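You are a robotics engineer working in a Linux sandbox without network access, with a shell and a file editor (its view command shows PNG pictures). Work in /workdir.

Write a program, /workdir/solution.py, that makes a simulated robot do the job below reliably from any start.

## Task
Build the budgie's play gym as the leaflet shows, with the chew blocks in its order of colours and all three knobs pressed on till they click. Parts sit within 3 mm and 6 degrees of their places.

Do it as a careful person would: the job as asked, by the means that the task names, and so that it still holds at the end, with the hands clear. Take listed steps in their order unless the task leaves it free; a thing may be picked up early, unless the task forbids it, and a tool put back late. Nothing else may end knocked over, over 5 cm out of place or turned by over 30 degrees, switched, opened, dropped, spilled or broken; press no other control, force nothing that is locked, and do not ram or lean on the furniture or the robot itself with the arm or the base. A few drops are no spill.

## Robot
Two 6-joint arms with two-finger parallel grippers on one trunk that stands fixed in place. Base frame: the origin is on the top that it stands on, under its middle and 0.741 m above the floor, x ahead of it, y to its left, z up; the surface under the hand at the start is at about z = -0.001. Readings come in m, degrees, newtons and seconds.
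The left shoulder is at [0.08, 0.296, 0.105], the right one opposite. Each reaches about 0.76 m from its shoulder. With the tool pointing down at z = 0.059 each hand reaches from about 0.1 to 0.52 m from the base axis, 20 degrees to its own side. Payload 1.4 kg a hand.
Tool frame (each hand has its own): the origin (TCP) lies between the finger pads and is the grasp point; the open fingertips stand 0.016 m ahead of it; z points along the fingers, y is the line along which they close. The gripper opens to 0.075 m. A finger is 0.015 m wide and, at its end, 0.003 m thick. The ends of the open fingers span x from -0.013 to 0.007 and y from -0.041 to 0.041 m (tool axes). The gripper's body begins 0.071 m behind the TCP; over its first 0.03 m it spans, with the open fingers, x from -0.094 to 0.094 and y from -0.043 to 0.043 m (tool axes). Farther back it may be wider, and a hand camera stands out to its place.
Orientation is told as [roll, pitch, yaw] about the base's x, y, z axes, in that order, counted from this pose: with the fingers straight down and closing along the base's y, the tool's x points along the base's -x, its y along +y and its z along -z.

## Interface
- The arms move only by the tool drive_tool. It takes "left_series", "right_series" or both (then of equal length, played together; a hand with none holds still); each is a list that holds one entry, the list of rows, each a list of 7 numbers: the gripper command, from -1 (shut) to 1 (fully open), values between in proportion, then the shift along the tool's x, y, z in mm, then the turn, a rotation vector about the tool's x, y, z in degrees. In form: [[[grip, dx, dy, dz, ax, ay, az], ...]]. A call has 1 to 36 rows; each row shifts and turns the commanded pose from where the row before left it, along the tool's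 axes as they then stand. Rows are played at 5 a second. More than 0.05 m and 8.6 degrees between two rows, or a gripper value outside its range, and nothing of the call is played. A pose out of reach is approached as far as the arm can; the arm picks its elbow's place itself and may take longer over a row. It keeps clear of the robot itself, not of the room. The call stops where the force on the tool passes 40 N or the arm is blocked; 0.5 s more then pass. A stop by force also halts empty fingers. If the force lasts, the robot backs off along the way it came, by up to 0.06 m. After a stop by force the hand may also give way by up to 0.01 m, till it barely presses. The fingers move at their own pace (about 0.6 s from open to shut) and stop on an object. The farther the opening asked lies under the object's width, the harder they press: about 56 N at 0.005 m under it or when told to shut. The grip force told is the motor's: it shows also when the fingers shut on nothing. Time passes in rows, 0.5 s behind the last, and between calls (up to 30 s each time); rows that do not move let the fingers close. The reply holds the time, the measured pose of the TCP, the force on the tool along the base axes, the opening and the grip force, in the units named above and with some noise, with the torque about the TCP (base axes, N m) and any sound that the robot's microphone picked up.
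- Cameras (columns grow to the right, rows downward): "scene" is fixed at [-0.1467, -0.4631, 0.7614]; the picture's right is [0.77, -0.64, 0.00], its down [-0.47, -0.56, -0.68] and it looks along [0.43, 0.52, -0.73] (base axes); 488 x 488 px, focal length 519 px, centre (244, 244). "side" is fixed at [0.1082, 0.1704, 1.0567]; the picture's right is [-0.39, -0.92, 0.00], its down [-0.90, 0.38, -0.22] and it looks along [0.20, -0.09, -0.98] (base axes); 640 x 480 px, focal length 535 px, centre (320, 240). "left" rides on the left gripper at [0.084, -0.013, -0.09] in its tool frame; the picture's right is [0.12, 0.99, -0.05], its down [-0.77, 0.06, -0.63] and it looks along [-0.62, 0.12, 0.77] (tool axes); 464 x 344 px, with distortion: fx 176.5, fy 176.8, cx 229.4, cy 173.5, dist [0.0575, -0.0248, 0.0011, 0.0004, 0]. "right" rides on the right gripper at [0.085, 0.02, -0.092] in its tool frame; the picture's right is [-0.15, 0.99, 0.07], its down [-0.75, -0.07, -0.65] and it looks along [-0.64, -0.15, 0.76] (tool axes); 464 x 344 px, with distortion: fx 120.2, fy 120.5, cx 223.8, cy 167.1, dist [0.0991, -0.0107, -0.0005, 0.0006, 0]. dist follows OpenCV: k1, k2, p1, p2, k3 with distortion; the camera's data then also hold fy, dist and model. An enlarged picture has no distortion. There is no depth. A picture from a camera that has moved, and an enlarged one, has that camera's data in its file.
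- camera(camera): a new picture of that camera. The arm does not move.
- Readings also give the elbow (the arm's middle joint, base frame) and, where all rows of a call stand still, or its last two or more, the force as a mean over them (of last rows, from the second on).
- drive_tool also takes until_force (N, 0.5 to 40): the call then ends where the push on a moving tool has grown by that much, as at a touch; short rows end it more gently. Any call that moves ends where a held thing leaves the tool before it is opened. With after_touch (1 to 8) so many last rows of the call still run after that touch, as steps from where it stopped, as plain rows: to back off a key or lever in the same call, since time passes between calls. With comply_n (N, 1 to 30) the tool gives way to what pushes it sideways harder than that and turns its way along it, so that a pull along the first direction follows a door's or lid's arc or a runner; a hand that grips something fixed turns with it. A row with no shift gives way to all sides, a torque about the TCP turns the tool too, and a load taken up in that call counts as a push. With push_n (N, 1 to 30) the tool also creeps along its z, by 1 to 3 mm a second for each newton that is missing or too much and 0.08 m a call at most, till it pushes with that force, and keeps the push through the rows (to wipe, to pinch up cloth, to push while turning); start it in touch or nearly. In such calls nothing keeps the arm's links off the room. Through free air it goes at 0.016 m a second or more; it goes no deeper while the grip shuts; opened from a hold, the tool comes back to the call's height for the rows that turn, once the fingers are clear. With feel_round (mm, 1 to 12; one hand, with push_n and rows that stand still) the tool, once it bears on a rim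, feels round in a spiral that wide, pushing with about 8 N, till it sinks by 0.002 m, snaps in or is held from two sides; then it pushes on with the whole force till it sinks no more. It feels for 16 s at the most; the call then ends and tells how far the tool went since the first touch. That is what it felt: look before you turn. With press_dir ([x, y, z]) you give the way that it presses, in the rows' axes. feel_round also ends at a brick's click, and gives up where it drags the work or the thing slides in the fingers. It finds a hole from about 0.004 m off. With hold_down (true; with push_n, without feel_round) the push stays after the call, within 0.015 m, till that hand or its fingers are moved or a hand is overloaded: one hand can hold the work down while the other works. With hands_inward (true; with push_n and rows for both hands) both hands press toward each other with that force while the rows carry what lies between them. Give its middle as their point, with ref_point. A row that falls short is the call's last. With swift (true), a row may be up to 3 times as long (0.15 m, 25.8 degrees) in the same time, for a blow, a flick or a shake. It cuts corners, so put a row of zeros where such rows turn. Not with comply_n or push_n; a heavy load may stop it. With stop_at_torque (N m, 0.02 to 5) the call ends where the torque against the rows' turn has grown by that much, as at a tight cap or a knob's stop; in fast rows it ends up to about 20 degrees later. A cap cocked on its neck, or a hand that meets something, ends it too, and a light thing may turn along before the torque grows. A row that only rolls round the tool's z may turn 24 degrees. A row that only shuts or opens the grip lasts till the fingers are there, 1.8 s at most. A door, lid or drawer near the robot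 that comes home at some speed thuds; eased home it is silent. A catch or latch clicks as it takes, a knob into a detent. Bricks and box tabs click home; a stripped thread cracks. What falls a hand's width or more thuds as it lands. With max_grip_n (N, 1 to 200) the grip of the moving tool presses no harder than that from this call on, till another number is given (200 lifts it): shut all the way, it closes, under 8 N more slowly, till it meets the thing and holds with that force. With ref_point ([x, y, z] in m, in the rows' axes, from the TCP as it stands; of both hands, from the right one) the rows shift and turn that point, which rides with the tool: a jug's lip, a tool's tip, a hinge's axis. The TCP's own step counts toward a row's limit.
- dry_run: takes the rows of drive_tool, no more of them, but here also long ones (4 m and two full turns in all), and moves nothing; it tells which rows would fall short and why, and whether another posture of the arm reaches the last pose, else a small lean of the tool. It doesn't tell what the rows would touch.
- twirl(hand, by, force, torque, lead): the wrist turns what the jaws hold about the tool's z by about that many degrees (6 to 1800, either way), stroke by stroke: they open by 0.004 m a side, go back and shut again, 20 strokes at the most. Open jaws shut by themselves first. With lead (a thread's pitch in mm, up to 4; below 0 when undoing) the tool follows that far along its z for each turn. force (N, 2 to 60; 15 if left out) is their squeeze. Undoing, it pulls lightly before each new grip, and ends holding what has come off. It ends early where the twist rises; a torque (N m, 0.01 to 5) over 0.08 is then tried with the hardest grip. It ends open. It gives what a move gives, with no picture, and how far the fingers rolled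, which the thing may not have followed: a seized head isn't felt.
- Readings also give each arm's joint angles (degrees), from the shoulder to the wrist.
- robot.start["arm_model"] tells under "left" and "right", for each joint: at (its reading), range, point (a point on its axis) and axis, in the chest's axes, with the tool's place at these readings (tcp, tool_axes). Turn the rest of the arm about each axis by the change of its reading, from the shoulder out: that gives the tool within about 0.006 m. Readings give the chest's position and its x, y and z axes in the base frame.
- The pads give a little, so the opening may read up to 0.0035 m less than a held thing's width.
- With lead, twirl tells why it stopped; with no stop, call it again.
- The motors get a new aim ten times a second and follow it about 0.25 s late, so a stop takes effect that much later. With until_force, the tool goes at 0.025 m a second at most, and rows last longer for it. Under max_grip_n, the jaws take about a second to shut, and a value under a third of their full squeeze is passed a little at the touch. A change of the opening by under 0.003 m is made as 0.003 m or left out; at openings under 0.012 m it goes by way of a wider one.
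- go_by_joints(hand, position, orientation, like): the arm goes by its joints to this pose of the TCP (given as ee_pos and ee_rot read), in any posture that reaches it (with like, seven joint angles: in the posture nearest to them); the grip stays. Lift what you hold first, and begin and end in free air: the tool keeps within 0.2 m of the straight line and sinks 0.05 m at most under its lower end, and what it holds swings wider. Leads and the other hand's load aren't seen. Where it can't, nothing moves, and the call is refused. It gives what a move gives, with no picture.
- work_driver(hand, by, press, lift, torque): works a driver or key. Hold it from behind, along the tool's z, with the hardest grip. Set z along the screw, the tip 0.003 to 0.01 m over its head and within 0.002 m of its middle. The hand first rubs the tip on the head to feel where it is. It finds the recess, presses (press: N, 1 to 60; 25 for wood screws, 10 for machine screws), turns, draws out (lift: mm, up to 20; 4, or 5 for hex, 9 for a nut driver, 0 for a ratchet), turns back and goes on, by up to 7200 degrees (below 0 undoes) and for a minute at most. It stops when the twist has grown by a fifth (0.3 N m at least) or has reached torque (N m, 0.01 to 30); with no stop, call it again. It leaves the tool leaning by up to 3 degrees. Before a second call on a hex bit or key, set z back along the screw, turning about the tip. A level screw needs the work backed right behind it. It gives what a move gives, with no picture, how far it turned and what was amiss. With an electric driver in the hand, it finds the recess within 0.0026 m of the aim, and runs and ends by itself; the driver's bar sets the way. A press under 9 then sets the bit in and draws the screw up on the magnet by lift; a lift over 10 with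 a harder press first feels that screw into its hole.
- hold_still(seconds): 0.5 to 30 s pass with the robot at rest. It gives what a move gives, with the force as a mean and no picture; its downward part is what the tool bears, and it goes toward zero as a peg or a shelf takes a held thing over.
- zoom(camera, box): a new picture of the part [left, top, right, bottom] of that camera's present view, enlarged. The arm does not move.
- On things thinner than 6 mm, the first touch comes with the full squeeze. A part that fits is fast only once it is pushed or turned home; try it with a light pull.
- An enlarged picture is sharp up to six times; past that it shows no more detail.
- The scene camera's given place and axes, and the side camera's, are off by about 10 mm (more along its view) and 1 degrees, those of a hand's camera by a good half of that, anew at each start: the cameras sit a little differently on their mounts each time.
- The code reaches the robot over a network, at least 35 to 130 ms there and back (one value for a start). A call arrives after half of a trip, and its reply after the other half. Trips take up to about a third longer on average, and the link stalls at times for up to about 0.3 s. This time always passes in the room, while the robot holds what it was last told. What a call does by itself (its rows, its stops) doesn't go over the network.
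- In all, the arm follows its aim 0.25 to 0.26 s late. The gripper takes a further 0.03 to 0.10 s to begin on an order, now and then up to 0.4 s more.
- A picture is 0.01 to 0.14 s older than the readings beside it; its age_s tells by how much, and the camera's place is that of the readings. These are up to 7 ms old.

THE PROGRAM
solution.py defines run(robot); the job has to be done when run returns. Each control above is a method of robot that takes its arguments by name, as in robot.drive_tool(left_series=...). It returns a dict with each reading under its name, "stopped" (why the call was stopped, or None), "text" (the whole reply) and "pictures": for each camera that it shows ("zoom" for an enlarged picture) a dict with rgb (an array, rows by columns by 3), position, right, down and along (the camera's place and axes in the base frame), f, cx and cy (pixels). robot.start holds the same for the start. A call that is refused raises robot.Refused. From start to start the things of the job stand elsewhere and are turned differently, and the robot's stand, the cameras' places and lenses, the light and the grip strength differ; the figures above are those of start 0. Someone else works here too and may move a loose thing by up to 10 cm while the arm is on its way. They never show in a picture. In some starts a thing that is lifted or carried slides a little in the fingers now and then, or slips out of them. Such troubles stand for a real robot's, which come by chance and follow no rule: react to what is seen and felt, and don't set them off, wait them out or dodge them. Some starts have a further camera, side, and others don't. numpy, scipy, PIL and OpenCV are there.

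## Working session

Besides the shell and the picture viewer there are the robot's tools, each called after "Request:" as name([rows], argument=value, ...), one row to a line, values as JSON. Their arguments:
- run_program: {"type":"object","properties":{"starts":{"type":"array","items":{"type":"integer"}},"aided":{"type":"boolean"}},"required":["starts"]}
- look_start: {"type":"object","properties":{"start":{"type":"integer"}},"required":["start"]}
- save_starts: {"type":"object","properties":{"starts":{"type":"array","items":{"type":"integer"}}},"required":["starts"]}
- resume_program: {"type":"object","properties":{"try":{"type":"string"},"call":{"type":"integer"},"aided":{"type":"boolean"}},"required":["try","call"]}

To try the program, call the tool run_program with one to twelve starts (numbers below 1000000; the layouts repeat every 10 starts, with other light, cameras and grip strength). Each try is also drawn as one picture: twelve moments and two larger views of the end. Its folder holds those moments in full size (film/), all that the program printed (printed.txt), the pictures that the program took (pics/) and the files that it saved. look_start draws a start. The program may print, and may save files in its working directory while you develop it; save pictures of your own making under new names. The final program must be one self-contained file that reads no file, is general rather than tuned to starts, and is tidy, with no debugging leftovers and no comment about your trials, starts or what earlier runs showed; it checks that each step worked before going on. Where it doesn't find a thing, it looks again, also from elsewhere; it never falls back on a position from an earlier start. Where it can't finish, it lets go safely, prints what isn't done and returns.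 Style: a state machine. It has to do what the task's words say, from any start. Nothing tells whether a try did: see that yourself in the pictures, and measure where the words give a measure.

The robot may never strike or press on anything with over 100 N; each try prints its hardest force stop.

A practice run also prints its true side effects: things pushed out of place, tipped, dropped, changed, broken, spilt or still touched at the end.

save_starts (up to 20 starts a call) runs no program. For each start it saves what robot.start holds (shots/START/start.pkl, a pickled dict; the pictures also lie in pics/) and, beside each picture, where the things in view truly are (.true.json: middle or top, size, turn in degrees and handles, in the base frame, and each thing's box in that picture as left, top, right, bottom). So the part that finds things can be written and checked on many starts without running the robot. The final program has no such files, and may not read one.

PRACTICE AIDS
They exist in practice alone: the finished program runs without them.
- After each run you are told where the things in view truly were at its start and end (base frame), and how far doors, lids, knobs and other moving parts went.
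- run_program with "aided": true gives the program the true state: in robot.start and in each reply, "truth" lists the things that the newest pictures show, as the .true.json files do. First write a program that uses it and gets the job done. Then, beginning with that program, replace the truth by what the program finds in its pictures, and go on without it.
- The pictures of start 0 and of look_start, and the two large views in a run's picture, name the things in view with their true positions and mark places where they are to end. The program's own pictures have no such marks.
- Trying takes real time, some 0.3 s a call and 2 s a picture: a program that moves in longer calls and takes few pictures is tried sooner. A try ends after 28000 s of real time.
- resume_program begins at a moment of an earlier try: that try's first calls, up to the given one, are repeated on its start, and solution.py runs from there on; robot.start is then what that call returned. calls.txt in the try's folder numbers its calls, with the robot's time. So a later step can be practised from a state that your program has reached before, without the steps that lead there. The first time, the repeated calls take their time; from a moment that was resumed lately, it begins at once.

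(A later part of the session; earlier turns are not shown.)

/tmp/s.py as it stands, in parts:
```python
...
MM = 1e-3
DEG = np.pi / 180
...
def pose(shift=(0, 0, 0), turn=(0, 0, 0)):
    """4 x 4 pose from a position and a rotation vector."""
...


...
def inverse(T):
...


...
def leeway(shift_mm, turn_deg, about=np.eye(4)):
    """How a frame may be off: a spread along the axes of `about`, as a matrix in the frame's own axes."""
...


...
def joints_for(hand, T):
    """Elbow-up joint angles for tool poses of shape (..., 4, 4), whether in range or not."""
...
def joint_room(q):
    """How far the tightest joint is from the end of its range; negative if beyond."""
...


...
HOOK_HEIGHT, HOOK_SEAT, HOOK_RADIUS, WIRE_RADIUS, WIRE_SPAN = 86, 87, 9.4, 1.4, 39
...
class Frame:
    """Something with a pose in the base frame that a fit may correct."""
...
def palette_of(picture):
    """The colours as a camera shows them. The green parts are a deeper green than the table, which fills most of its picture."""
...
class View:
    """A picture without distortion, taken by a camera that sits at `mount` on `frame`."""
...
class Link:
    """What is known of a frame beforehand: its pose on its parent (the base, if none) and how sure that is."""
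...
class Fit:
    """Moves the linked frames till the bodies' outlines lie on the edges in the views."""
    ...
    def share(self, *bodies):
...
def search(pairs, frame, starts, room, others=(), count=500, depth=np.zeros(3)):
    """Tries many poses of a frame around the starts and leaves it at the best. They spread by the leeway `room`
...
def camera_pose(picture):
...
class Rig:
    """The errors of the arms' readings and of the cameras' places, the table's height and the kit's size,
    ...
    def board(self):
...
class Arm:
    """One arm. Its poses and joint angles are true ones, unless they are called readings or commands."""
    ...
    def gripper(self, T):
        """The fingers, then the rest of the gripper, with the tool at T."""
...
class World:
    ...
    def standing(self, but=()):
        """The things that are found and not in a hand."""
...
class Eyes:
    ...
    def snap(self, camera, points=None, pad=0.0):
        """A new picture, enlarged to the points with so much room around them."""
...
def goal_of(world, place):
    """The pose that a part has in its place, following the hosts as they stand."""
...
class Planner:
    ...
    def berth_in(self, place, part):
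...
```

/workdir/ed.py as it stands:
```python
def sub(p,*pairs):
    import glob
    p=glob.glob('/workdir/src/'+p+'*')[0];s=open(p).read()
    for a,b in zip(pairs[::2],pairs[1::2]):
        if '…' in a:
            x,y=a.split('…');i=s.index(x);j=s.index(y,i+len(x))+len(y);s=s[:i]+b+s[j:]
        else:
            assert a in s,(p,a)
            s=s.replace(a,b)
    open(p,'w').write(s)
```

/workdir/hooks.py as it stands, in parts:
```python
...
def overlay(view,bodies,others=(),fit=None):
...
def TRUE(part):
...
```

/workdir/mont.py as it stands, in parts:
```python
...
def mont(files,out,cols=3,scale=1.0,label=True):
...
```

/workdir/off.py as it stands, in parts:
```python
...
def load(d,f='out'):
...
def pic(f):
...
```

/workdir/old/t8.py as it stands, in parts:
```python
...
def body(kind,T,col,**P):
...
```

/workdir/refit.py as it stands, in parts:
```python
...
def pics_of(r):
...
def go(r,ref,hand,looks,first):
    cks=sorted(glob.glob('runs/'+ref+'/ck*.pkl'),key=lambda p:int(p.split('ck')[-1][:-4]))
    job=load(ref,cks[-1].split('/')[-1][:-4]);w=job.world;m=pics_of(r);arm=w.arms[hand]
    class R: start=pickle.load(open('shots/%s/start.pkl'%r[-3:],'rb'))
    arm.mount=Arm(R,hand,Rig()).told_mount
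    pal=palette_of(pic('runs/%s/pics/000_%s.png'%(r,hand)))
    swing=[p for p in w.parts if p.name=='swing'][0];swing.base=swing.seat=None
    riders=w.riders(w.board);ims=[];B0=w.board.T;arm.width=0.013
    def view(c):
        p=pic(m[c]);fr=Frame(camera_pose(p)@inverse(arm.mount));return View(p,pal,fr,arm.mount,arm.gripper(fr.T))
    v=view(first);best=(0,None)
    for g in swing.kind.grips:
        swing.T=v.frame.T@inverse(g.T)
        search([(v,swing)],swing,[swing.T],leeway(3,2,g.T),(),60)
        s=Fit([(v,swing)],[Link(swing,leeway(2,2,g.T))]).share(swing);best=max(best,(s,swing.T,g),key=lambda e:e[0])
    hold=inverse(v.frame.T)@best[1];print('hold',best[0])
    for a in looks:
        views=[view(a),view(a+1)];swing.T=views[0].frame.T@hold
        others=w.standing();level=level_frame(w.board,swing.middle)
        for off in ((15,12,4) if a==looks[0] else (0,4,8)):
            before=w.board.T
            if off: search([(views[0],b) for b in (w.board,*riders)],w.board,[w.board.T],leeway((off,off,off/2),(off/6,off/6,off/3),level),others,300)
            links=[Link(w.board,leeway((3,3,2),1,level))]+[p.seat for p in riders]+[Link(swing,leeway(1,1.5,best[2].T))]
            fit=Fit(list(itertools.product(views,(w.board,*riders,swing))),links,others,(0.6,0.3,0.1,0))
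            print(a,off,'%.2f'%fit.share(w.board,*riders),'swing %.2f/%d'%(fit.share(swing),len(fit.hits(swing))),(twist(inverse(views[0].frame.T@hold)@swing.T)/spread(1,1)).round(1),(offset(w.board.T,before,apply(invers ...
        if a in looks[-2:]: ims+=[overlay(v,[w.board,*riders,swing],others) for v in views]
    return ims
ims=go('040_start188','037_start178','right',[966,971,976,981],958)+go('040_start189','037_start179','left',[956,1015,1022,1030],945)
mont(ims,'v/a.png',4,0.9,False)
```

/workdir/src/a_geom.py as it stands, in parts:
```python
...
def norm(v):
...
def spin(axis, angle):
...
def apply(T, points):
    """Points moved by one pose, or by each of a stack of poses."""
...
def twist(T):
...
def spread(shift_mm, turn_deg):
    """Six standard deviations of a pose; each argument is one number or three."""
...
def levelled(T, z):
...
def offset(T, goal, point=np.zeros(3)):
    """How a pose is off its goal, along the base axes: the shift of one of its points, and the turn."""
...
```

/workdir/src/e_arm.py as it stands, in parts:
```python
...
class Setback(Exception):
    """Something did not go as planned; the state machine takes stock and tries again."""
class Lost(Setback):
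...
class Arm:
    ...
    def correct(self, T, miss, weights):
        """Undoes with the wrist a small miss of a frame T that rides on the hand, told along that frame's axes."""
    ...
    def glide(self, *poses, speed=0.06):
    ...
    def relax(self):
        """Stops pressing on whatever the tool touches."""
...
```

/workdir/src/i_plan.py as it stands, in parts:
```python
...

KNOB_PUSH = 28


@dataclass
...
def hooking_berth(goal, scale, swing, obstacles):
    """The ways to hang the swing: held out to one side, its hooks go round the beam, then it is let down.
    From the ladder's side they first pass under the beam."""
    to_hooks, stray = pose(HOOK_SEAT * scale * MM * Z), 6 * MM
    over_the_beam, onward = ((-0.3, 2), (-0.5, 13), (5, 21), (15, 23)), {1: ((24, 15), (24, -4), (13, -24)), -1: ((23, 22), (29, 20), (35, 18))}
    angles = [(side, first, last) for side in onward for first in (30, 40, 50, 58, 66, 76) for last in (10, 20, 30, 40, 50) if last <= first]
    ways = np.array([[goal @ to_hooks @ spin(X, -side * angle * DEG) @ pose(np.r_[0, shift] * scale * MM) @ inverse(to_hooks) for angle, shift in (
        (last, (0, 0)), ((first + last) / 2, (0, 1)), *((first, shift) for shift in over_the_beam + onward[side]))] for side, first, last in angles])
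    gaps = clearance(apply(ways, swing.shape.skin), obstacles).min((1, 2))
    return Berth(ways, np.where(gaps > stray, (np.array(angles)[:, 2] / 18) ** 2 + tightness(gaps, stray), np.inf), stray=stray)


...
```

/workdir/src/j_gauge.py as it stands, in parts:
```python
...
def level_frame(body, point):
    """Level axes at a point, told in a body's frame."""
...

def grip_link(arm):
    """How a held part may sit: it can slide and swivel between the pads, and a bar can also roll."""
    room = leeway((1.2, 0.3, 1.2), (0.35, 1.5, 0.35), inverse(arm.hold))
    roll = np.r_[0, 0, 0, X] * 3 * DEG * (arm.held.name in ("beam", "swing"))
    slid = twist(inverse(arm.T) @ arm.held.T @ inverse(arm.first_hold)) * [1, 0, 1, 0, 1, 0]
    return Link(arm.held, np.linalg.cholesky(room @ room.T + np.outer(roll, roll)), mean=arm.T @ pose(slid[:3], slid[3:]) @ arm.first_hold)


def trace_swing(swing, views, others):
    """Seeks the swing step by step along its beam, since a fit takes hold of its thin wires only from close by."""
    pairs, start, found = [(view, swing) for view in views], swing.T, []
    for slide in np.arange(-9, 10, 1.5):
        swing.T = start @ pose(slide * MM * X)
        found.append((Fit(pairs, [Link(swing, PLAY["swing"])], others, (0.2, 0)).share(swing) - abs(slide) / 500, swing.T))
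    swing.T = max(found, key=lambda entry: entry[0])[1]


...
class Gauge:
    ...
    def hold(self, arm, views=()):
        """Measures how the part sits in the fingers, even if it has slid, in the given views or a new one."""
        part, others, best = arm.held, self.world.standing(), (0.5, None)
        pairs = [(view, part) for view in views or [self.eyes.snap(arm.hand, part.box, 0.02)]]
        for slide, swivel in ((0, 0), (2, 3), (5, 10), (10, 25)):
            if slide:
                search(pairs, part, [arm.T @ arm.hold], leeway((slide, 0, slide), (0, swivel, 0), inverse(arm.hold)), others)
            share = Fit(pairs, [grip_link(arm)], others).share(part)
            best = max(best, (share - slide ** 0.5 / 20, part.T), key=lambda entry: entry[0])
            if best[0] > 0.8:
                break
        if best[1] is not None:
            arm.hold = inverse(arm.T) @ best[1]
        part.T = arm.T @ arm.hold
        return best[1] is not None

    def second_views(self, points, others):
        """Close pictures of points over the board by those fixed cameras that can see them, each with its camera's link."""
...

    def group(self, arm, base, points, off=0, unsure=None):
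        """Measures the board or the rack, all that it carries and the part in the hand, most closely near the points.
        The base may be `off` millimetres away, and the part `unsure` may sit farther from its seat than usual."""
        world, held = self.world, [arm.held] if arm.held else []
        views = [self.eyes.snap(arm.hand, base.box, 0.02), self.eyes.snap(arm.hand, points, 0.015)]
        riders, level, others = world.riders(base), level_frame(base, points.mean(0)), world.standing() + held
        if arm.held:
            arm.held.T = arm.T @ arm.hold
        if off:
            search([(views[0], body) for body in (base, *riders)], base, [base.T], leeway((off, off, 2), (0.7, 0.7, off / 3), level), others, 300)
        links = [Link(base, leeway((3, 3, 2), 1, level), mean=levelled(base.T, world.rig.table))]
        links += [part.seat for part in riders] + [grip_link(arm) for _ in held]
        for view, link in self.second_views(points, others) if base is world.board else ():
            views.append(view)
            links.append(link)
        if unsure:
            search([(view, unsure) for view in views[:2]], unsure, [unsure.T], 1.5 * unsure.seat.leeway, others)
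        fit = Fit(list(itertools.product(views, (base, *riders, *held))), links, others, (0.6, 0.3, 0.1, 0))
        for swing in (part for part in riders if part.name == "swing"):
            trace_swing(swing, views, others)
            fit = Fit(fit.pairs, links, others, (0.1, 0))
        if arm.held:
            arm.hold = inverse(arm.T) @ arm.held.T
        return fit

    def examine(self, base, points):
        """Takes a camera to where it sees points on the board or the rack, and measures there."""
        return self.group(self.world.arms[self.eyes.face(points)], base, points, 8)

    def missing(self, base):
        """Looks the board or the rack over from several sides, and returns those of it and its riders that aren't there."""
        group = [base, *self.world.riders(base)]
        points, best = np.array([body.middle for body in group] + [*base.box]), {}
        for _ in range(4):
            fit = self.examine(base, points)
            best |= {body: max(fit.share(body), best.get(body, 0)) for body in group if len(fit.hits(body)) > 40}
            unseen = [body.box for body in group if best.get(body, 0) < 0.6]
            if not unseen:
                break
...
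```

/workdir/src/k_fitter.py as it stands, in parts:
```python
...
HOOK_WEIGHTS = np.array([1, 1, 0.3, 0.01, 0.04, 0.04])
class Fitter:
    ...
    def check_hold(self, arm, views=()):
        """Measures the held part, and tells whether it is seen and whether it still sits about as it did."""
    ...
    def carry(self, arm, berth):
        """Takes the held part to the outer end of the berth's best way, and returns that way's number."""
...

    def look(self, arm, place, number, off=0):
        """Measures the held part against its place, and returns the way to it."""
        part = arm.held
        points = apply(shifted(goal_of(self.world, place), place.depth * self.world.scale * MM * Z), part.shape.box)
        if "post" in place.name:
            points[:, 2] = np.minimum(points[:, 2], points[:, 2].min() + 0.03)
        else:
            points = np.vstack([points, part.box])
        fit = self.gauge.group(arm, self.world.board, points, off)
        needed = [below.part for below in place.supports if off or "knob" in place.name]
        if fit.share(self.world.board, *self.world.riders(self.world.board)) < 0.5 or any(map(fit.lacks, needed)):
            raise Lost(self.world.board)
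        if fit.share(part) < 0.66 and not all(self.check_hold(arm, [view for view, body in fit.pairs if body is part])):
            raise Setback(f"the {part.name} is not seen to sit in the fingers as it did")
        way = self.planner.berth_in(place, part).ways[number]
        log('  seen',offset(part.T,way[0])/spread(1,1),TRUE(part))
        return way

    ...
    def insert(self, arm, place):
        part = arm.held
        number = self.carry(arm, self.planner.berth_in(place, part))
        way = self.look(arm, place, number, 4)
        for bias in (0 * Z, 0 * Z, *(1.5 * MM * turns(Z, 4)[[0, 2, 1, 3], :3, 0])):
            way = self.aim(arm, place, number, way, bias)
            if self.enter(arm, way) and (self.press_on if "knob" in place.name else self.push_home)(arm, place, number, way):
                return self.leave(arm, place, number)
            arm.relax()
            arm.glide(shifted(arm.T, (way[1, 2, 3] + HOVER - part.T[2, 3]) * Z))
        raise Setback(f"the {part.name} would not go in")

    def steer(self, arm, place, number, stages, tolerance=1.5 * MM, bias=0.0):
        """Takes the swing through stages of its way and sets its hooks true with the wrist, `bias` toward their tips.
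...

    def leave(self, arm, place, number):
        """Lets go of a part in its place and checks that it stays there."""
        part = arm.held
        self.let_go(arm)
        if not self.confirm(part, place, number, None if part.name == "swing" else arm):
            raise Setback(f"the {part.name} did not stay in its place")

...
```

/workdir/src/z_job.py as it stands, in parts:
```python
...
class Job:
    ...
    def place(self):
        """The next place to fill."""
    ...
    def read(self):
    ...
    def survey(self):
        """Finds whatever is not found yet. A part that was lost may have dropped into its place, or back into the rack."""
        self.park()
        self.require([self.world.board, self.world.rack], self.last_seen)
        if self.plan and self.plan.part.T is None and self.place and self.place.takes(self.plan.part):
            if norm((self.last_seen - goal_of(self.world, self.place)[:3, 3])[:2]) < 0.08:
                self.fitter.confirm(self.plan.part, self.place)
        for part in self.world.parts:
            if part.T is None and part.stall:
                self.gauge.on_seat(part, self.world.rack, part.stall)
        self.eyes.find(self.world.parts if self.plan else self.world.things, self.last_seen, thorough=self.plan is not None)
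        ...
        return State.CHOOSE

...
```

View /workdir/v/a.png

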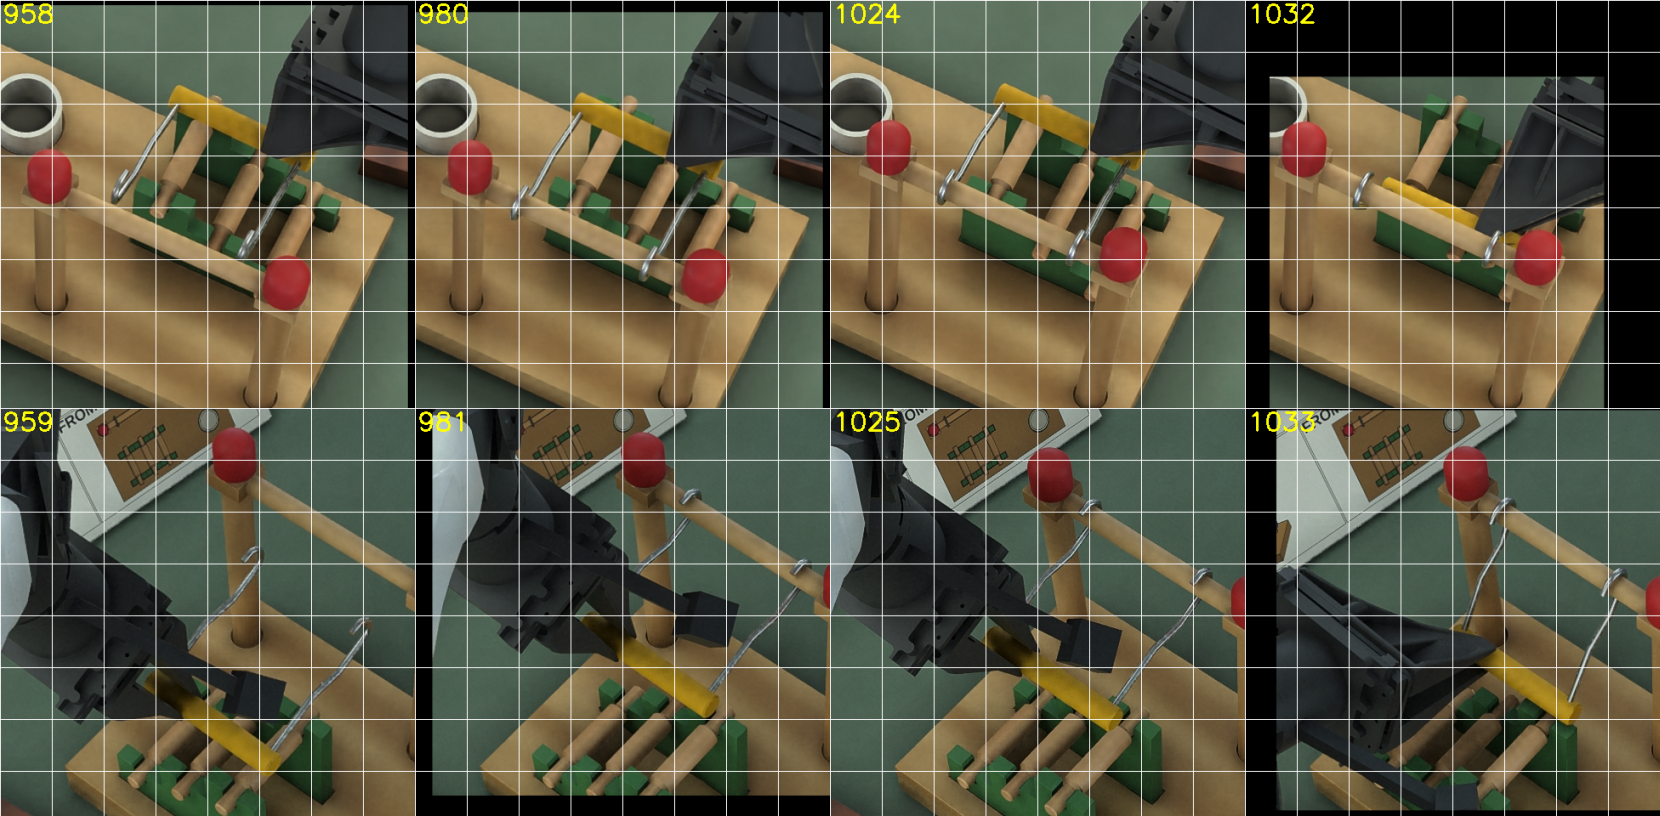

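```bash
cd /workdir && cat > t1.py <<'E'
s=open('refit.py').read();exec(s[:s.index('def go')])
r,ref,hand='040_start189','037_start179','left'
m=pics_of(r);ims=[]
job=load(ref,'ck1047');w=job.world;arm=w.arms[hand]
class R: start=pickle.load(open('shots/189/start.pkl','rb'))
arm.mount=Arm(R,hand,Rig()).told_mount;print(arm.mount[:3,3]);arm.width=.013
pal=palette_of(pic('runs/%s/pics/000_%s.png'%(r,hand)))
swing=[p for p in w.parts if p.name=='swing'][0];swing.base=swing.seat=None
for c in (945,947):
    p=pic(m[c]);fr=Frame(camera_pose(p)@inverse(arm.mount));v=View(p,pal,fr,arm.mount,arm.gripper(fr.T));res=[]
    for i,g in enumerate(swing.kind.grips):
        swing.T=v.frame.T@inverse(g.T)
        for _ in range(2): s=Fit([(v,swing)],[Link(swing,leeway(3,3,g.T))]).share(swing)
        res.append((s,i,swing.T))
    res.sort(key=lambda e:-e[0])
    for s,i,T in res[:6]:
        G=inverse(T)@fr.T;print(c,'%.2f'%s,i,(G[:3,3]*1e3).round(1),G[:3,2].round(2),G[:3,1].round(2))
    swing.T=res[0][2];ims.append(overlay(v,[swing]+v.blockers[:2]))
mont(ims,'v/a.png',2,1.6,False)
E
rm v/a.png; python3 t1.py
```

```text
[ 0.08 -0.01 -0.09]
945 0.73 76 [-16.7 -18.5  -8.5] [0.02 1.   0.04] [ 0.02  0.04 -1.  ]
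945 0.69 79 [-16.4 -19.9  -8.1] [-0.    1.    0.01] [ 0.02  0.01 -1.  ]
945 0.57 74 [-20.8  -6.6 -11.6] [0.3  0.89 0.33] [ 0.04  0.33 -0.94]
945 0.55 73 [-19.8 -13.9 -10. ] [0.2  0.97 0.13] [ 0.03  0.12 -0.99]
945 0.52 77 [-18.7 -10.5 -11.4] [0.16 0.95 0.28] [ 0.03  0.28 -0.96]
945 0.50 136 [18.1 16.7 -8.5] [-0.09 -1.    0.03] [-0.02 -0.03 -1.  ]
947 0.65 76 [-16.7 -18.4  -8.6] [0.   1.   0.04] [ 0.01  0.04 -1.  ]
947 0.53 77 [-17.5 -10.6 -13.7] [0.15 0.9  0.41] [ 0.02  0.42 -0.91]
947 0.50 134 [ 20.9   9.1 -13.8] [-0.27 -0.86  0.43] [-0.04 -0.44 -0.9 ]
947 0.50 73 [-19.9 -16.   -9.8] [0.25 0.96 0.1 ] [ 0.04  0.09 -0.99]
947 0.50 74 [-20.9  -7.6 -12.4] [0.28 0.88 0.37] [ 0.04  0.38 -0.93]
947 0.49 137 [ 17.3  11.5 -14.1] [-0.13 -0.9   0.42] [-0.02 -0.42 -0.91]
```

View /workdir/v/a.png

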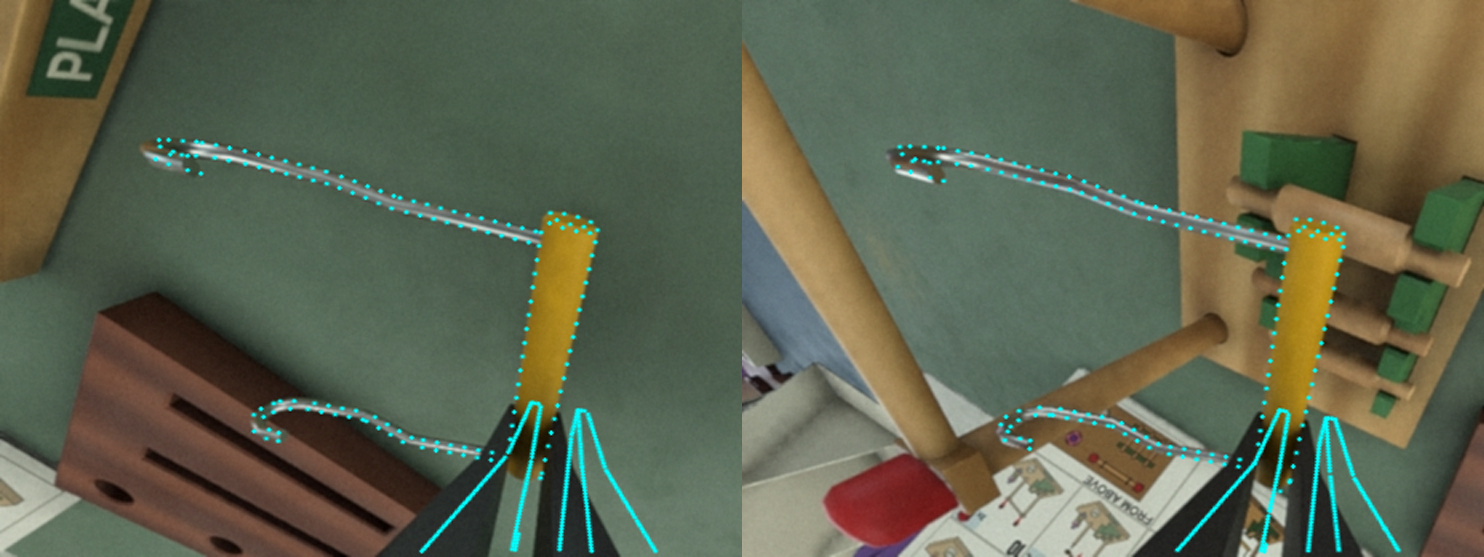

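```bash
cd /workdir && cat > t1.py <<'E'
s=open('refit.py').read();exec(s[:s.index('def go')])
r,ref,hand='040_start189','037_start179','left'
m=pics_of(r)
job=load(ref,'ck1047');w=job.world;arm=w.arms[hand]
class R: start=pickle.load(open('shots/189/start.pkl','rb'))
mount=Arm(R,hand,Rig()).told_mount
swing=[p for p in w.parts if p.name=='swing'][0];g=swing.kind.grips[76]
for c in (947,956,964,971,978,986,993,1000,1008,1015,1022,1030):
    T=camera_pose(pic(m[c]))@inverse(mount);q=joints_for(hand,T)
    S=inverse(w.board.T)@T@inverse(g.T)@pose(HOOK_SEAT*MM*Z)
    print(c,(q/DEG).round(1),'room %.1f'%(joint_room(q)/DEG),'hooks',(S[:3,3]*1e3).round(1),'wire dir',S[:3,2].round(2))
E
python3 t1.py; grep -n "def correct" -A14 src/e_arm.py;  grep -n "def flex" -A12 src/e_arm.py; grep -n "def glide" -B22 -A8 src/e_arm.py;  grep -n "def follow" -A14 src/e_arm.py; grep -n "^HOOK" src/*.py
```

```text
947 [-44.1  28.6  69.4  65.9  12.1 -49. ] room 22.1 hooks [-51.6  21.8 160.1] wire dir [0.06 0.94 0.34]
956 [-44.2  29.   69.3  68.9  13.7 -46.9] room 19.1 hooks [-37.6  13.1 156.4] wire dir [0.08 0.94 0.32]
964 [-46.4  39.3  44.4  84.6  10.7 -48.5] room 3.4 hooks [-42.1  35.1 184. ] wire dir [0.09 0.96 0.27]
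971 [-46.4  39.4  44.   85.1  10.7 -48.6] room 2.9 hooks [-41.5  34.7 184.5] wire dir [0.09 0.96 0.27]
978 [-46.4  39.4  43.9  85.1  10.7 -49.1] room 2.9 hooks [-42.5  35.3 184.6] wire dir [0.08 0.96 0.27]
986 [-46.4  36.2  51.4  78.1  13.2 -50.3] room 9.9 hooks [-41.   43.4 186.2] wire dir [0.06 0.94 0.33]
993 [-46.3  36.4  51.1  77.7  12.8 -50.4] room 10.3 hooks [-44.2  44.8 186.3] wire dir [0.07 0.94 0.33]
1000 [-46.3  36.3  51.2  78.7  13.3 -49.8] room 9.3 hooks [-39.9  41.  185.6] wire dir [0.07 0.94 0.32]
1008 [-44.4  33.8  56.1  76.6  13.5 -47.7] room 11.4 hooks [-47.   26.8 182. ] wire dir [0.07 0.94 0.32]
1015 [-44.3  33.8  56.   77.3  13.9 -46.8] room 10.7 hooks [-44.2  23.6 182.1] wire dir [0.09 0.94 0.32]
1022 [-44.3  33.4  56.3  78.   14.1 -46.2] room 10.0 hooks [-40.4  20.3 182.8] wire dir [0.09 0.94 0.31]
1030 [-38.8  22.2 115.3 -13.   41.7 -60.7] room 46.3 hooks [-49.2  28.5 172.6] wire dir [0.1  0.42 0.9 ]
151:    def correct(self, T, miss, weights):
152-        """Undoes with the wrist a small miss of a frame T that rides on the hand, told along that frame's axes."""
153-        J = np.kron(np.eye(2), T[:3, :3].T) @ jacobian(self.hand, self.q, T[:3, 3])
154-        self.flex(np.linalg.lstsq(J[:, 3:] * weights[:, None], -miss * weights, rcond=0.15)[0])
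155-
156-    def paced(self, path, speed):
157-        """Picks rows from a fine path so that the tool starts and stops gently. The speed may differ from step to step."""
158-        steps = self.steps(path)
159-        marks = np.r_[0, np.cumsum(np.maximum(norm(steps[:, :3]), 0.38 * norm(steps[:, 3:])) / speed + 1e-9)]
160-        count = int(np.ceil(marks[-1] / ROW_TIME + 1.7))
161-        strides = np.minimum(np.minimum(np.arange(1, count + 1) / 2, (np.arange(count, 0, -1) - 0.5) / 2.5), 1)
162-        return np.stack([np.interp(np.cumsum(strides) / strides.sum() * marks[-1], marks, joint) for joint in path.T], 1)
163-
164-    def line(self, *poses):
165-        """A fine path of joint angles from here through the poses."""
144:    def flex(self, turn):
145-        """Turns the wrist's three joints by small angles. One that already lags far behind its command keeps that lag."""
146-        turn = np.r_[0, 0, 0, turn]
147-        way = np.sign(turn) * (np.abs(turn) > 0.07 * DEG)
148-        lead = way * np.maximum(way * self.slack(self.reading, 0.8 * way), way * (self.command - self.reading))
149-        self.play(np.tile(np.where(way != 0, self.reading + turn + lead, self.command), (2, 1)))
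150-
151-    def correct(self, T, miss, weights):
152-        """Undoes with the wrist a small miss of a frame T that rides on the hand, told along that frame's axes."""
153-        J = np.kron(np.eye(2), T[:3, :3].T) @ jacobian(self.hand, self.q, T[:3, 3])
154-        self.flex(np.linalg.lstsq(J[:, 3:] * weights[:, None], -miss * weights, rcond=0.15)[0])
155-
156-    def paced(self, path, speed):
147-        way = np.sign(turn) * (np.abs(turn) > 0.07 * DEG)
148-        lead = way * np.maximum(way * self.slack(self.reading, 0.8 * way), way * (self.command - self.reading))
149-        self.play(np.tile(np.where(way != 0, self.reading + turn + lead, self.command), (2, 1)))
150-
151-    def correct(self, T, miss, weights):
152-        """Undoes with the wrist a small miss of a frame T that rides on the hand, told along that frame's axes."""
153-        J = np.kron(np.eye(2), T[:3, :3].T) @ jacobian(self.hand, self.q, T[:3, 3])
154-        self.flex(np.linalg.lstsq(J[:, 3:] * weights[:, None], -miss * weights, rcond=0.15)[0])
155-
156-    def paced(self, path, speed):
157-        """Picks rows from a fine path so that the tool starts and stops gently. The speed may differ from step to step."""
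158-        steps = self.steps(path)
159-        marks = np.r_[0, np.cumsum(np.maximum(norm(steps[:, :3]), 0.38 * norm(steps[:, 3:])) / speed + 1e-9)]
160-        count = int(np.ceil(marks[-1] / ROW_TIME + 1.7))
161-        strides = np.minimum(np.minimum(np.arange(1, count + 1) / 2, (np.arange(count, 0, -1) - 0.5) / 2.5), 1)
162-        return np.stack([np.interp(np.cumsum(strides) / strides.sum() * marks[-1], marks, joint) for joint in path.T], 1)
163-
164-    def line(self, *poses):
165-        """A fine path of joint angles from here through the poses."""
166-        legs = [between(a, b, np.linspace(0, 1, 12)) for a, b in zip((self.T, *poses), poses)]
167-        return joints_for(self.hand, np.concatenate(legs))
168-
169:    def glide(self, *poses, speed=0.06):
170-        self.follow(self.paced(self.line(*poses), speed))
171-
172-    def lean(self, rest, point, forces, rows=2):
173-        """Presses with one force after another at a point of the tool, which rests at the commanded joints `rest`."""
174-        stops = [self.command, *(rest + leaning_on(self.hand, self.q, point, force) for force in forces)]
175-        self.play(np.vstack([np.linspace(a, b, rows + 1)[1:] for a, b in zip(stops, stops[1:])]))
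176-
177-    def relax(self):
134:    def follow(self, path):
135-        """Moves through free air along a path of joint angles, and learns the joints' friction from where they stop."""
136-        before = self.reading
137-        commands, way = self.commands_for(path)
138-        self.play(np.vstack([commands, commands[-1]]))
139-        log(None,self.hand,*way,*weight_torques(self.hand,self.reading),*(self.command-self.reading)/DEG,*(self.reading-before)/DEG,*self.slack(self.reading,way)/DEG,*self.reading/DEG)
140-        miss = (self.command - self.reading - self.slack(self.reading, way)) * (np.abs(self.reading - before) > 1.5 * DEG)
141-        miss = np.clip(miss, -0.6 * DEG, 0.6 * DEG)
142-        self.sag, self.drag = self.sag + 0.15 * miss, np.maximum(self.drag + 0.15 * way * miss, 0)
143-
144-    def flex(self, turn):
145-        """Turns the wrist's three joints by small angles. One that already lags far behind its command keeps that lag."""
146-        turn = np.r_[0, 0, 0, turn]
147-        way = np.sign(turn) * (np.abs(turn) > 0.07 * DEG)
148-        lead = way * np.maximum(way * self.slack(self.reading, 0.8 * way), way * (self.command - self.reading))
src/b_shapes.py:126:HOOK_HEIGHT, HOOK_SEAT, HOOK_RADIUS, WIRE_RADIUS, WIRE_SPAN = 86, 87, 9.4, 1.4, 39
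src/k_fitter.py:8:HOOK_WEIGHTS = np.array([1, 1, 0.3, 0.01, 0.04, 0.04])
```

```bash
cd /workdir && cat > e1.py <<'E'
from ed import sub
sub('c','''    def hits(self, *bodies):…return self.hits(*bodies).sum() / (len(self.hits(*bodies)) + 10)
''','''    def hits(self, *bodies, camera=None):
        """For each point of the bodies' outlines that the views show, or those of one camera, whether it lies on an edge."""
        return np.concatenate([[], *(hit for (view, body), hit in self.support.items() if body in bodies and camera in (None, view.frame))])

    def share(self, *bodies):
        return self.hits(*bodies).sum() / (len(self.hits(*bodies)) + 10)

    def agreement(self, camera, *bodies):
        """The bodies' share, or the share in one camera's views if those show much of them and fit worse."""
        hits = self.hits(*bodies, camera=camera)
        return min(self.share(*bodies), (hits.sum() + 45) / (len(hits) + 60))
''')
sub('j','''def trace_swing(swing, views, others):''','''def trace_swing(swing, views, others, reach):''',
'np.arange(-9, 10, 1.5)','np.arange(-reach, reach + 1, 1.5)',
'''        for slide, swivel in ((0, 0), (2, 3), (5, 10), (10, 25)):
            if slide:
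                search(pairs, part, [arm.T @ arm.hold], leeway''','''        rolls = (0, 6, -6, 12, -12, 18, -18) if part.name == "swing" else (0,)
        for slide, swivel, roll in (*((0, 0, roll) for roll in rolls), (2, 3, 0), (5, 10, 0), (10, 25, 0)):
            part.T = arm.T @ arm.hold @ spin(X, roll * DEG)
            if slide:
                search(pairs, part, [part.T], leeway''',
'(share - slide ** 0.5 / 20, part.T)','(share - slide ** 0.5 / 20 - abs(roll) / 300, part.T)',
'''    def group(self, arm, base, points, off=0, unsure=None):…        return fit
''','''    def group(self, arm, base, points, off=0, unsure=None):
        """Measures the board or the rack, all that it carries and the part in the hand, most closely near the points.
        The base may be `off` millimetres away and is sought farther while it fits badly.
        The part `unsure` may sit farther from its seat than usual."""
        world, held = self.world, [arm.held] if arm.held else []
        views = [self.eyes.snap(arm.hand, base.box, 0.02), self.eyes.snap(arm.hand, points, 0.015)]
        riders, level, others = world.riders(base), level_frame(base, points.mean(0)), world.standing() + held
        second = dict(self.second_views(points, others) if base is world.board else ())
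        pairs = list(itertools.product([*views, *second], (base, *riders, *held)))
        start, results = {body: body.T for body in (base, *riders)} | {part: arm.T @ arm.hold for part in held}, []
        for off in (off, off + 4, 14):
            arrange(start)
            if off:
                room = leeway((off, off, max(2, off / 2)), (max(0.7, off / 8), max(0.7, off / 8), min(off / 3, 3)), level)
                search([(views[0], body) for body in (base, *riders)], base, [base.T], room, others, 300)
                arrange({link.frame: base.T @ link.mean for link in second.values()})
            if unsure:
                search([(view, unsure) for view in views], unsure, [unsure.T], 1.5 * unsure.seat.leeway, others)
            links = [Link(base, leeway((3, 3, 2), 1, level), mean=levelled(base.T, world.rig.table))]
            links += [*(part.seat for part in riders), *(grip_link(arm) for _ in held), *second.values()]
            fit = Fit(pairs, links, others, (0.6, 0.3, 0.1, 0))
            merit = fit.share(base, *riders, *held) - 3 * norm(offset(base.T, start[base], level[:3, 3])[:3])
            results.append((merit, fit, {link.frame: link.frame.T for link in links}))
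            log('  agree %d %.2f %.2f'%(off,self.agreement(fit, arm, base),merit))
            if self.agreement(fit, arm, base) > 0.64:
                break
        _, fit, poses = max(results, key=lambda result: result[0])
        arrange(poses)
        for swing in (part for part in riders if part.name == "swing"):
            trace_swing(swing, [*views, *second], others, 21 if swing is unsure else 9)
            fit = Fit(pairs, fit.links, others, (0.1, 0))
        if arm.held:
            arm.hold = inverse(arm.T) @ arm.held.T
        return fit

    def agreement(self, fit, arm, base):
        return fit.agreement(self.eyes.frames[arm.hand], base, *self.world.riders(base))
''',
'''def grip_link(arm):''','''def arrange(poses):
    for frame, T in poses.items():
        frame.T = T


def grip_link(arm):''')
sub('i','''        (last, (0, 0)), ((first + last) / 2, (0, 1)), *((first, shift) for shift in over_the_beam + onward[side]))] for side, first, last in angles])
''','''        *((last + (first - last) * step / 3, (0, step / 1.5)) for step in range(HOOKED)),
        *((first, shift) for shift in over_the_beam + onward[side]))] for side, first, last in angles])
''','''KNOB_PUSH = 28
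''','''KNOB_PUSH = 28
HOOKED, AT_TIPS, UNHOOKED, PASSING = 3, 4, 5, 7  # stations on the swing's way, counted from its place outward
''','step / 3,','step / HOOKED,')
sub('k','''    def look(self, arm, place, number, off=0):
        """Measures the held part against its place, and returns the way to it."""
        part = arm.held
''','''    def measure(self, arm, place, off=0):
        """Measures the held part against its place. Only the swing may have turned in the fingers, since it is steered by its hooks."""
        part, board = arm.held, self.world.board
''','''        fit = self.gauge.group(arm, self.world.board, points, off)…        return way
''','''        fit = self.gauge.group(arm, board, points, off)
        needed = [below.part for below in place.supports if off or "knob" in place.name]
        if self.gauge.agreement(fit, arm, board) < 0.47 or any(map(fit.lacks, needed)):
            raise Lost(board)
        if fit.share(part) < 0.66:
            seen, steady = self.check_hold(arm, [view for view, body in fit.pairs if body is part])
            if not seen or not (steady or part.name == "swing"):
                raise Setback(f"the {part.name} is not seen to sit in the fingers as it did")

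    def look(self, arm, place, number, off=0):
        """Measures, and returns one of the held part's ways to its place."""
        self.measure(arm, place, off)
        log('  seen',offset(arm.held.T,self.planner.berth_in(place, arm.held).ways[number][0])/spread(1,1),TRUE(arm.held))
        return self.planner.berth_in(place, arm.held).ways[number]
''','''                return self.leave(arm, place, number)
            arm.relax()''','''                return self.leave(arm, part, place, number)
            arm.relax()''',
'''    def steer(self, arm, place, number, stages,…    def let_go(self, arm):''','''    def steer(self, arm, place, stations, tolerance=3 * MM):
        """Takes the swing through poses on the board, and sets its hooks true at the last."""
        swing, board, hooks = arm.held, self.world.board, pose(HOOK_SEAT * self.world.scale * MM * Z)

        def miss():
            return twist(inverse(board.T @ stations[-1] @ hooks) @ swing.T @ hooks)

        for attempt in range(3):
            if not attempt or norm(miss()[:3]) > 5 * MM:
                arm.glide(*board.T @ (stations[-1:] if attempt else stations) @ inverse(arm.hold), speed=0.05)
            for _ in range(3):
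                if norm(miss() * HOOK_WEIGHTS) > tolerance:
                    arm.correct(swing.T @ hooks, miss(), HOOK_WEIGHTS)
            self.measure(arm, place)
            log('  stage',miss()/spread(1,1),self.hooked(swing,place),TRUE(swing),TRUE(place.under.part))
            if norm(miss() * HOOK_WEIGHTS) < 1.5 * tolerance and norm(miss()[:3]) < 5 * MM:
                break

    def hooked(self, swing, place):
        """Whether the beam lies within both of the swing's hooks."""
        size = self.world.scale * MM
        beam = apply(inverse(swing.T) @ place.under.part.T, np.outer((-WIRE_SPAN, WIRE_SPAN), size * X)) / size
        log('  hooked',(beam - HOOK_SEAT * Z)[:,1:].ravel())
        return bool(np.all(np.abs(beam - HOOK_SEAT * Z)[:, 1:] < 6.5))

    def hook_on(self, arm, place, number, way):
        """Brings the swing's hooks round the beam and lets it down. The frame gives when they touch it, so the way
        is only laid anew while they are clear of it."""
        swing = arm.held
        self.steer(arm, place, way[-1:])
        self.steer(arm, place, way[PASSING:-1][::-1])
        self.steer(arm, place, way[UNHOOKED:PASSING][::-1], 2 * MM)
        for bias in (0, 2 * MM, -2 * MM):
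            way, station = inverse(self.world.board.T) @ self.planner.berth_in(place, swing).ways[number], HOOKED
            self.steer(arm, place, way[[AT_TIPS]] @ pose(-bias * Y), 1.5 * MM)
            self.steer(arm, place, way[[HOOKED]] @ pose(-bias * Y))
            while station and self.hooked(swing, place):
                station -= 1
                self.steer(arm, place, way[[station]], 2 * MM if station else MM)
            if self.hooked(swing, place):
                return
            self.steer(arm, place, way[station:UNHOOKED + 1])
        raise Setback("the swing's hooks would not go round the beam")

    def unhook(self, arm, place, way):
        """Takes the swing back the way it came, looking at each station."""
        points = arm.held.shape.box
        nearest = norm(apply(self.world.board.T @ way, points) - apply(arm.held.T, points)).mean(1).argmin()
        for station in way[nearest:]:
            with suppress(Setback):
                if arm.held:
                    self.steer(arm, place, station[None])

    def hang(self, arm, place):
        """Hangs the swing. Once its hooks are round the beam it is let go, whatever else is amiss."""
        swing = arm.held
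        number = self.carry(arm, self.planner.berth_in(place, swing))
        way = self.look(arm, place, number, 4)
        way = inverse(self.world.board.T) @ way
        try:
            self.hook_on(arm, place, number, way)
        except Setback as trouble:
            log('  trouble',trouble)
            if not self.hooked(swing, place):
                if arm.held:
                    self.unhook(arm, place, way)
                raise trouble if arm.held else Lost(swing)
        self.leave(arm, swing, place, number)

    def let_go(self, arm):''',
'''    def leave(self, arm, place, number):
        """Lets go of a part in its place and checks that it stays there."""
        part = arm.held
''','''    def leave(self, arm, part, place, number):
        """Lets go of a part in its place and checks that it stays there."""
''')
sub('z','''            if norm((self.last_seen - goal_of(self.world, self.place)[:3, 3])[:2]) < 0.08:''',
'''            if len(self.setbacks) > 1 or norm((self.last_seen - goal_of(self.world, self.place)[:3, 3])[:2]) < 0.08:''')
E
python3 e1.py && grep -n "def play" -A26 src/e_arm.py; grep -n "def take" -A16 src/e_arm.py; grep -n "def grip" -A10 src/e_arm.py; grep -n "^def offset" -A5 src/a_geom.py; grep -n "^class Frame" -B2 -A5 src/*.py
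```

```text
96:    def play(self, commands):
97-        """Sends a row for each set of commanded joint angles, or several where one would be too long."""
98-        if self.adrift:
99-            self.anchor()
100-        stops = np.vstack([self.command, np.clip(commands, JOINT_LOW, JOINT_HIGH)])
101-        cuts = 1 + (norm(self.steps(stops).reshape(-1, 2, 3)) / [0.047, 8.1 * DEG]).max(1).astype(int)
102-        commands = np.vstack([np.linspace(a, b, cut + 1)[1:] for a, b, cut in zip(stops, stops[1:], cuts)])
103-        rows = np.insert(self.steps(np.vstack([self.command, commands])) / spread(1, 1), 0, 2 * self.opening / WIDE_OPEN - 1, 1)
104-        for first in range(0, len(rows), 36):
105-            self.note(self.robot.drive_tool(**{f"{self.hand}_series": [rows[first:first + 36].tolist()]}))
106-            self.command = commands[:first + 36][-1]
107-            if self.held:
108-                self.held.T = self.T @ self.hold
109-            halt = self.reply["stopped"] or ("out of reach" in self.reply["text"] and "a pose was out of reach")
110-            if halt:
111-                log('HALT',[l for l in self.reply['text'].split('\n') if 'reach' in l],self.command/DEG,self.reading/DEG)
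112-                self.command, self.adrift = self.reading, True
113-            if self.held and self.width < 4 * MM:
114-                dropped, self.held = self.held, None
115-                raise Lost(dropped)
116-            if halt:
117-                raise Setback(halt)
118-
119-    def slack(self, readings, ways):
120-        """How far the commands must lead the readings to overcome the joints' friction."""
121-        return self.sag + ways * (self.drag + DRAG_BY_LOAD * np.abs(weight_torques(self.hand, readings)))
122-
54:    def gripper(self, T):
55-        """The fingers, then the rest of the gripper, with the tool at T."""
56-        return [Body("gripper", shapes[side], T @ pose(side * self.width / 2 * Y), margin=FINGER_MARGIN)
57-                for shapes in (FINGERS, SLIDES) for side in (1, -1)] + [Body("gripper", PALM, T, margin=3 * MM)]
58-
59-    def bodies(self, q=None):
60-        T, points, axes = arm_chain(self.hand, self.q if q is None else q)
61-        limbs = [Body("arm", limb, frame_from(points[k], axes[1], unit(points[k + 1] - points[k])), margin=8 * MM)
62-                 for k, limb in enumerate(LIMBS, 1)]
63-        motor = Body("arm", WRIST_MOTOR, frame_from(points[4], axes[1], -axes[4]), margin=4 * MM)
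64-        return self.gripper(T) + limbs + [motor, Body("camera", CAMERA, T @ self.mount)]
--
182:    def grip(self, opening):
183-        self.opening = float(np.clip(opening, 0, WIDE_OPEN))
184-        self.play(self.command[None])
113:def offset(T, goal, point=np.zeros(3)):
114-    """How a pose is off its goal, along the base axes: the shift of one of its points, and the turn."""
115-    return np.r_[apply(T, point) - apply(goal, point), rotvec(T @ inverse(goal))]
116-
117-
118-def wrap(angle):
src/c_vision.py-12-
src/c_vision.py-13-
src/c_vision.py:14:class Frame:
src/c_vision.py-15-    """Something with a pose in the base frame that a fit may correct."""
src/c_vision.py-16-
src/c_vision.py-17-    def __init__(self, T):
src/c_vision.py-18-        self.T = T
src/c_vision.py-19-
```

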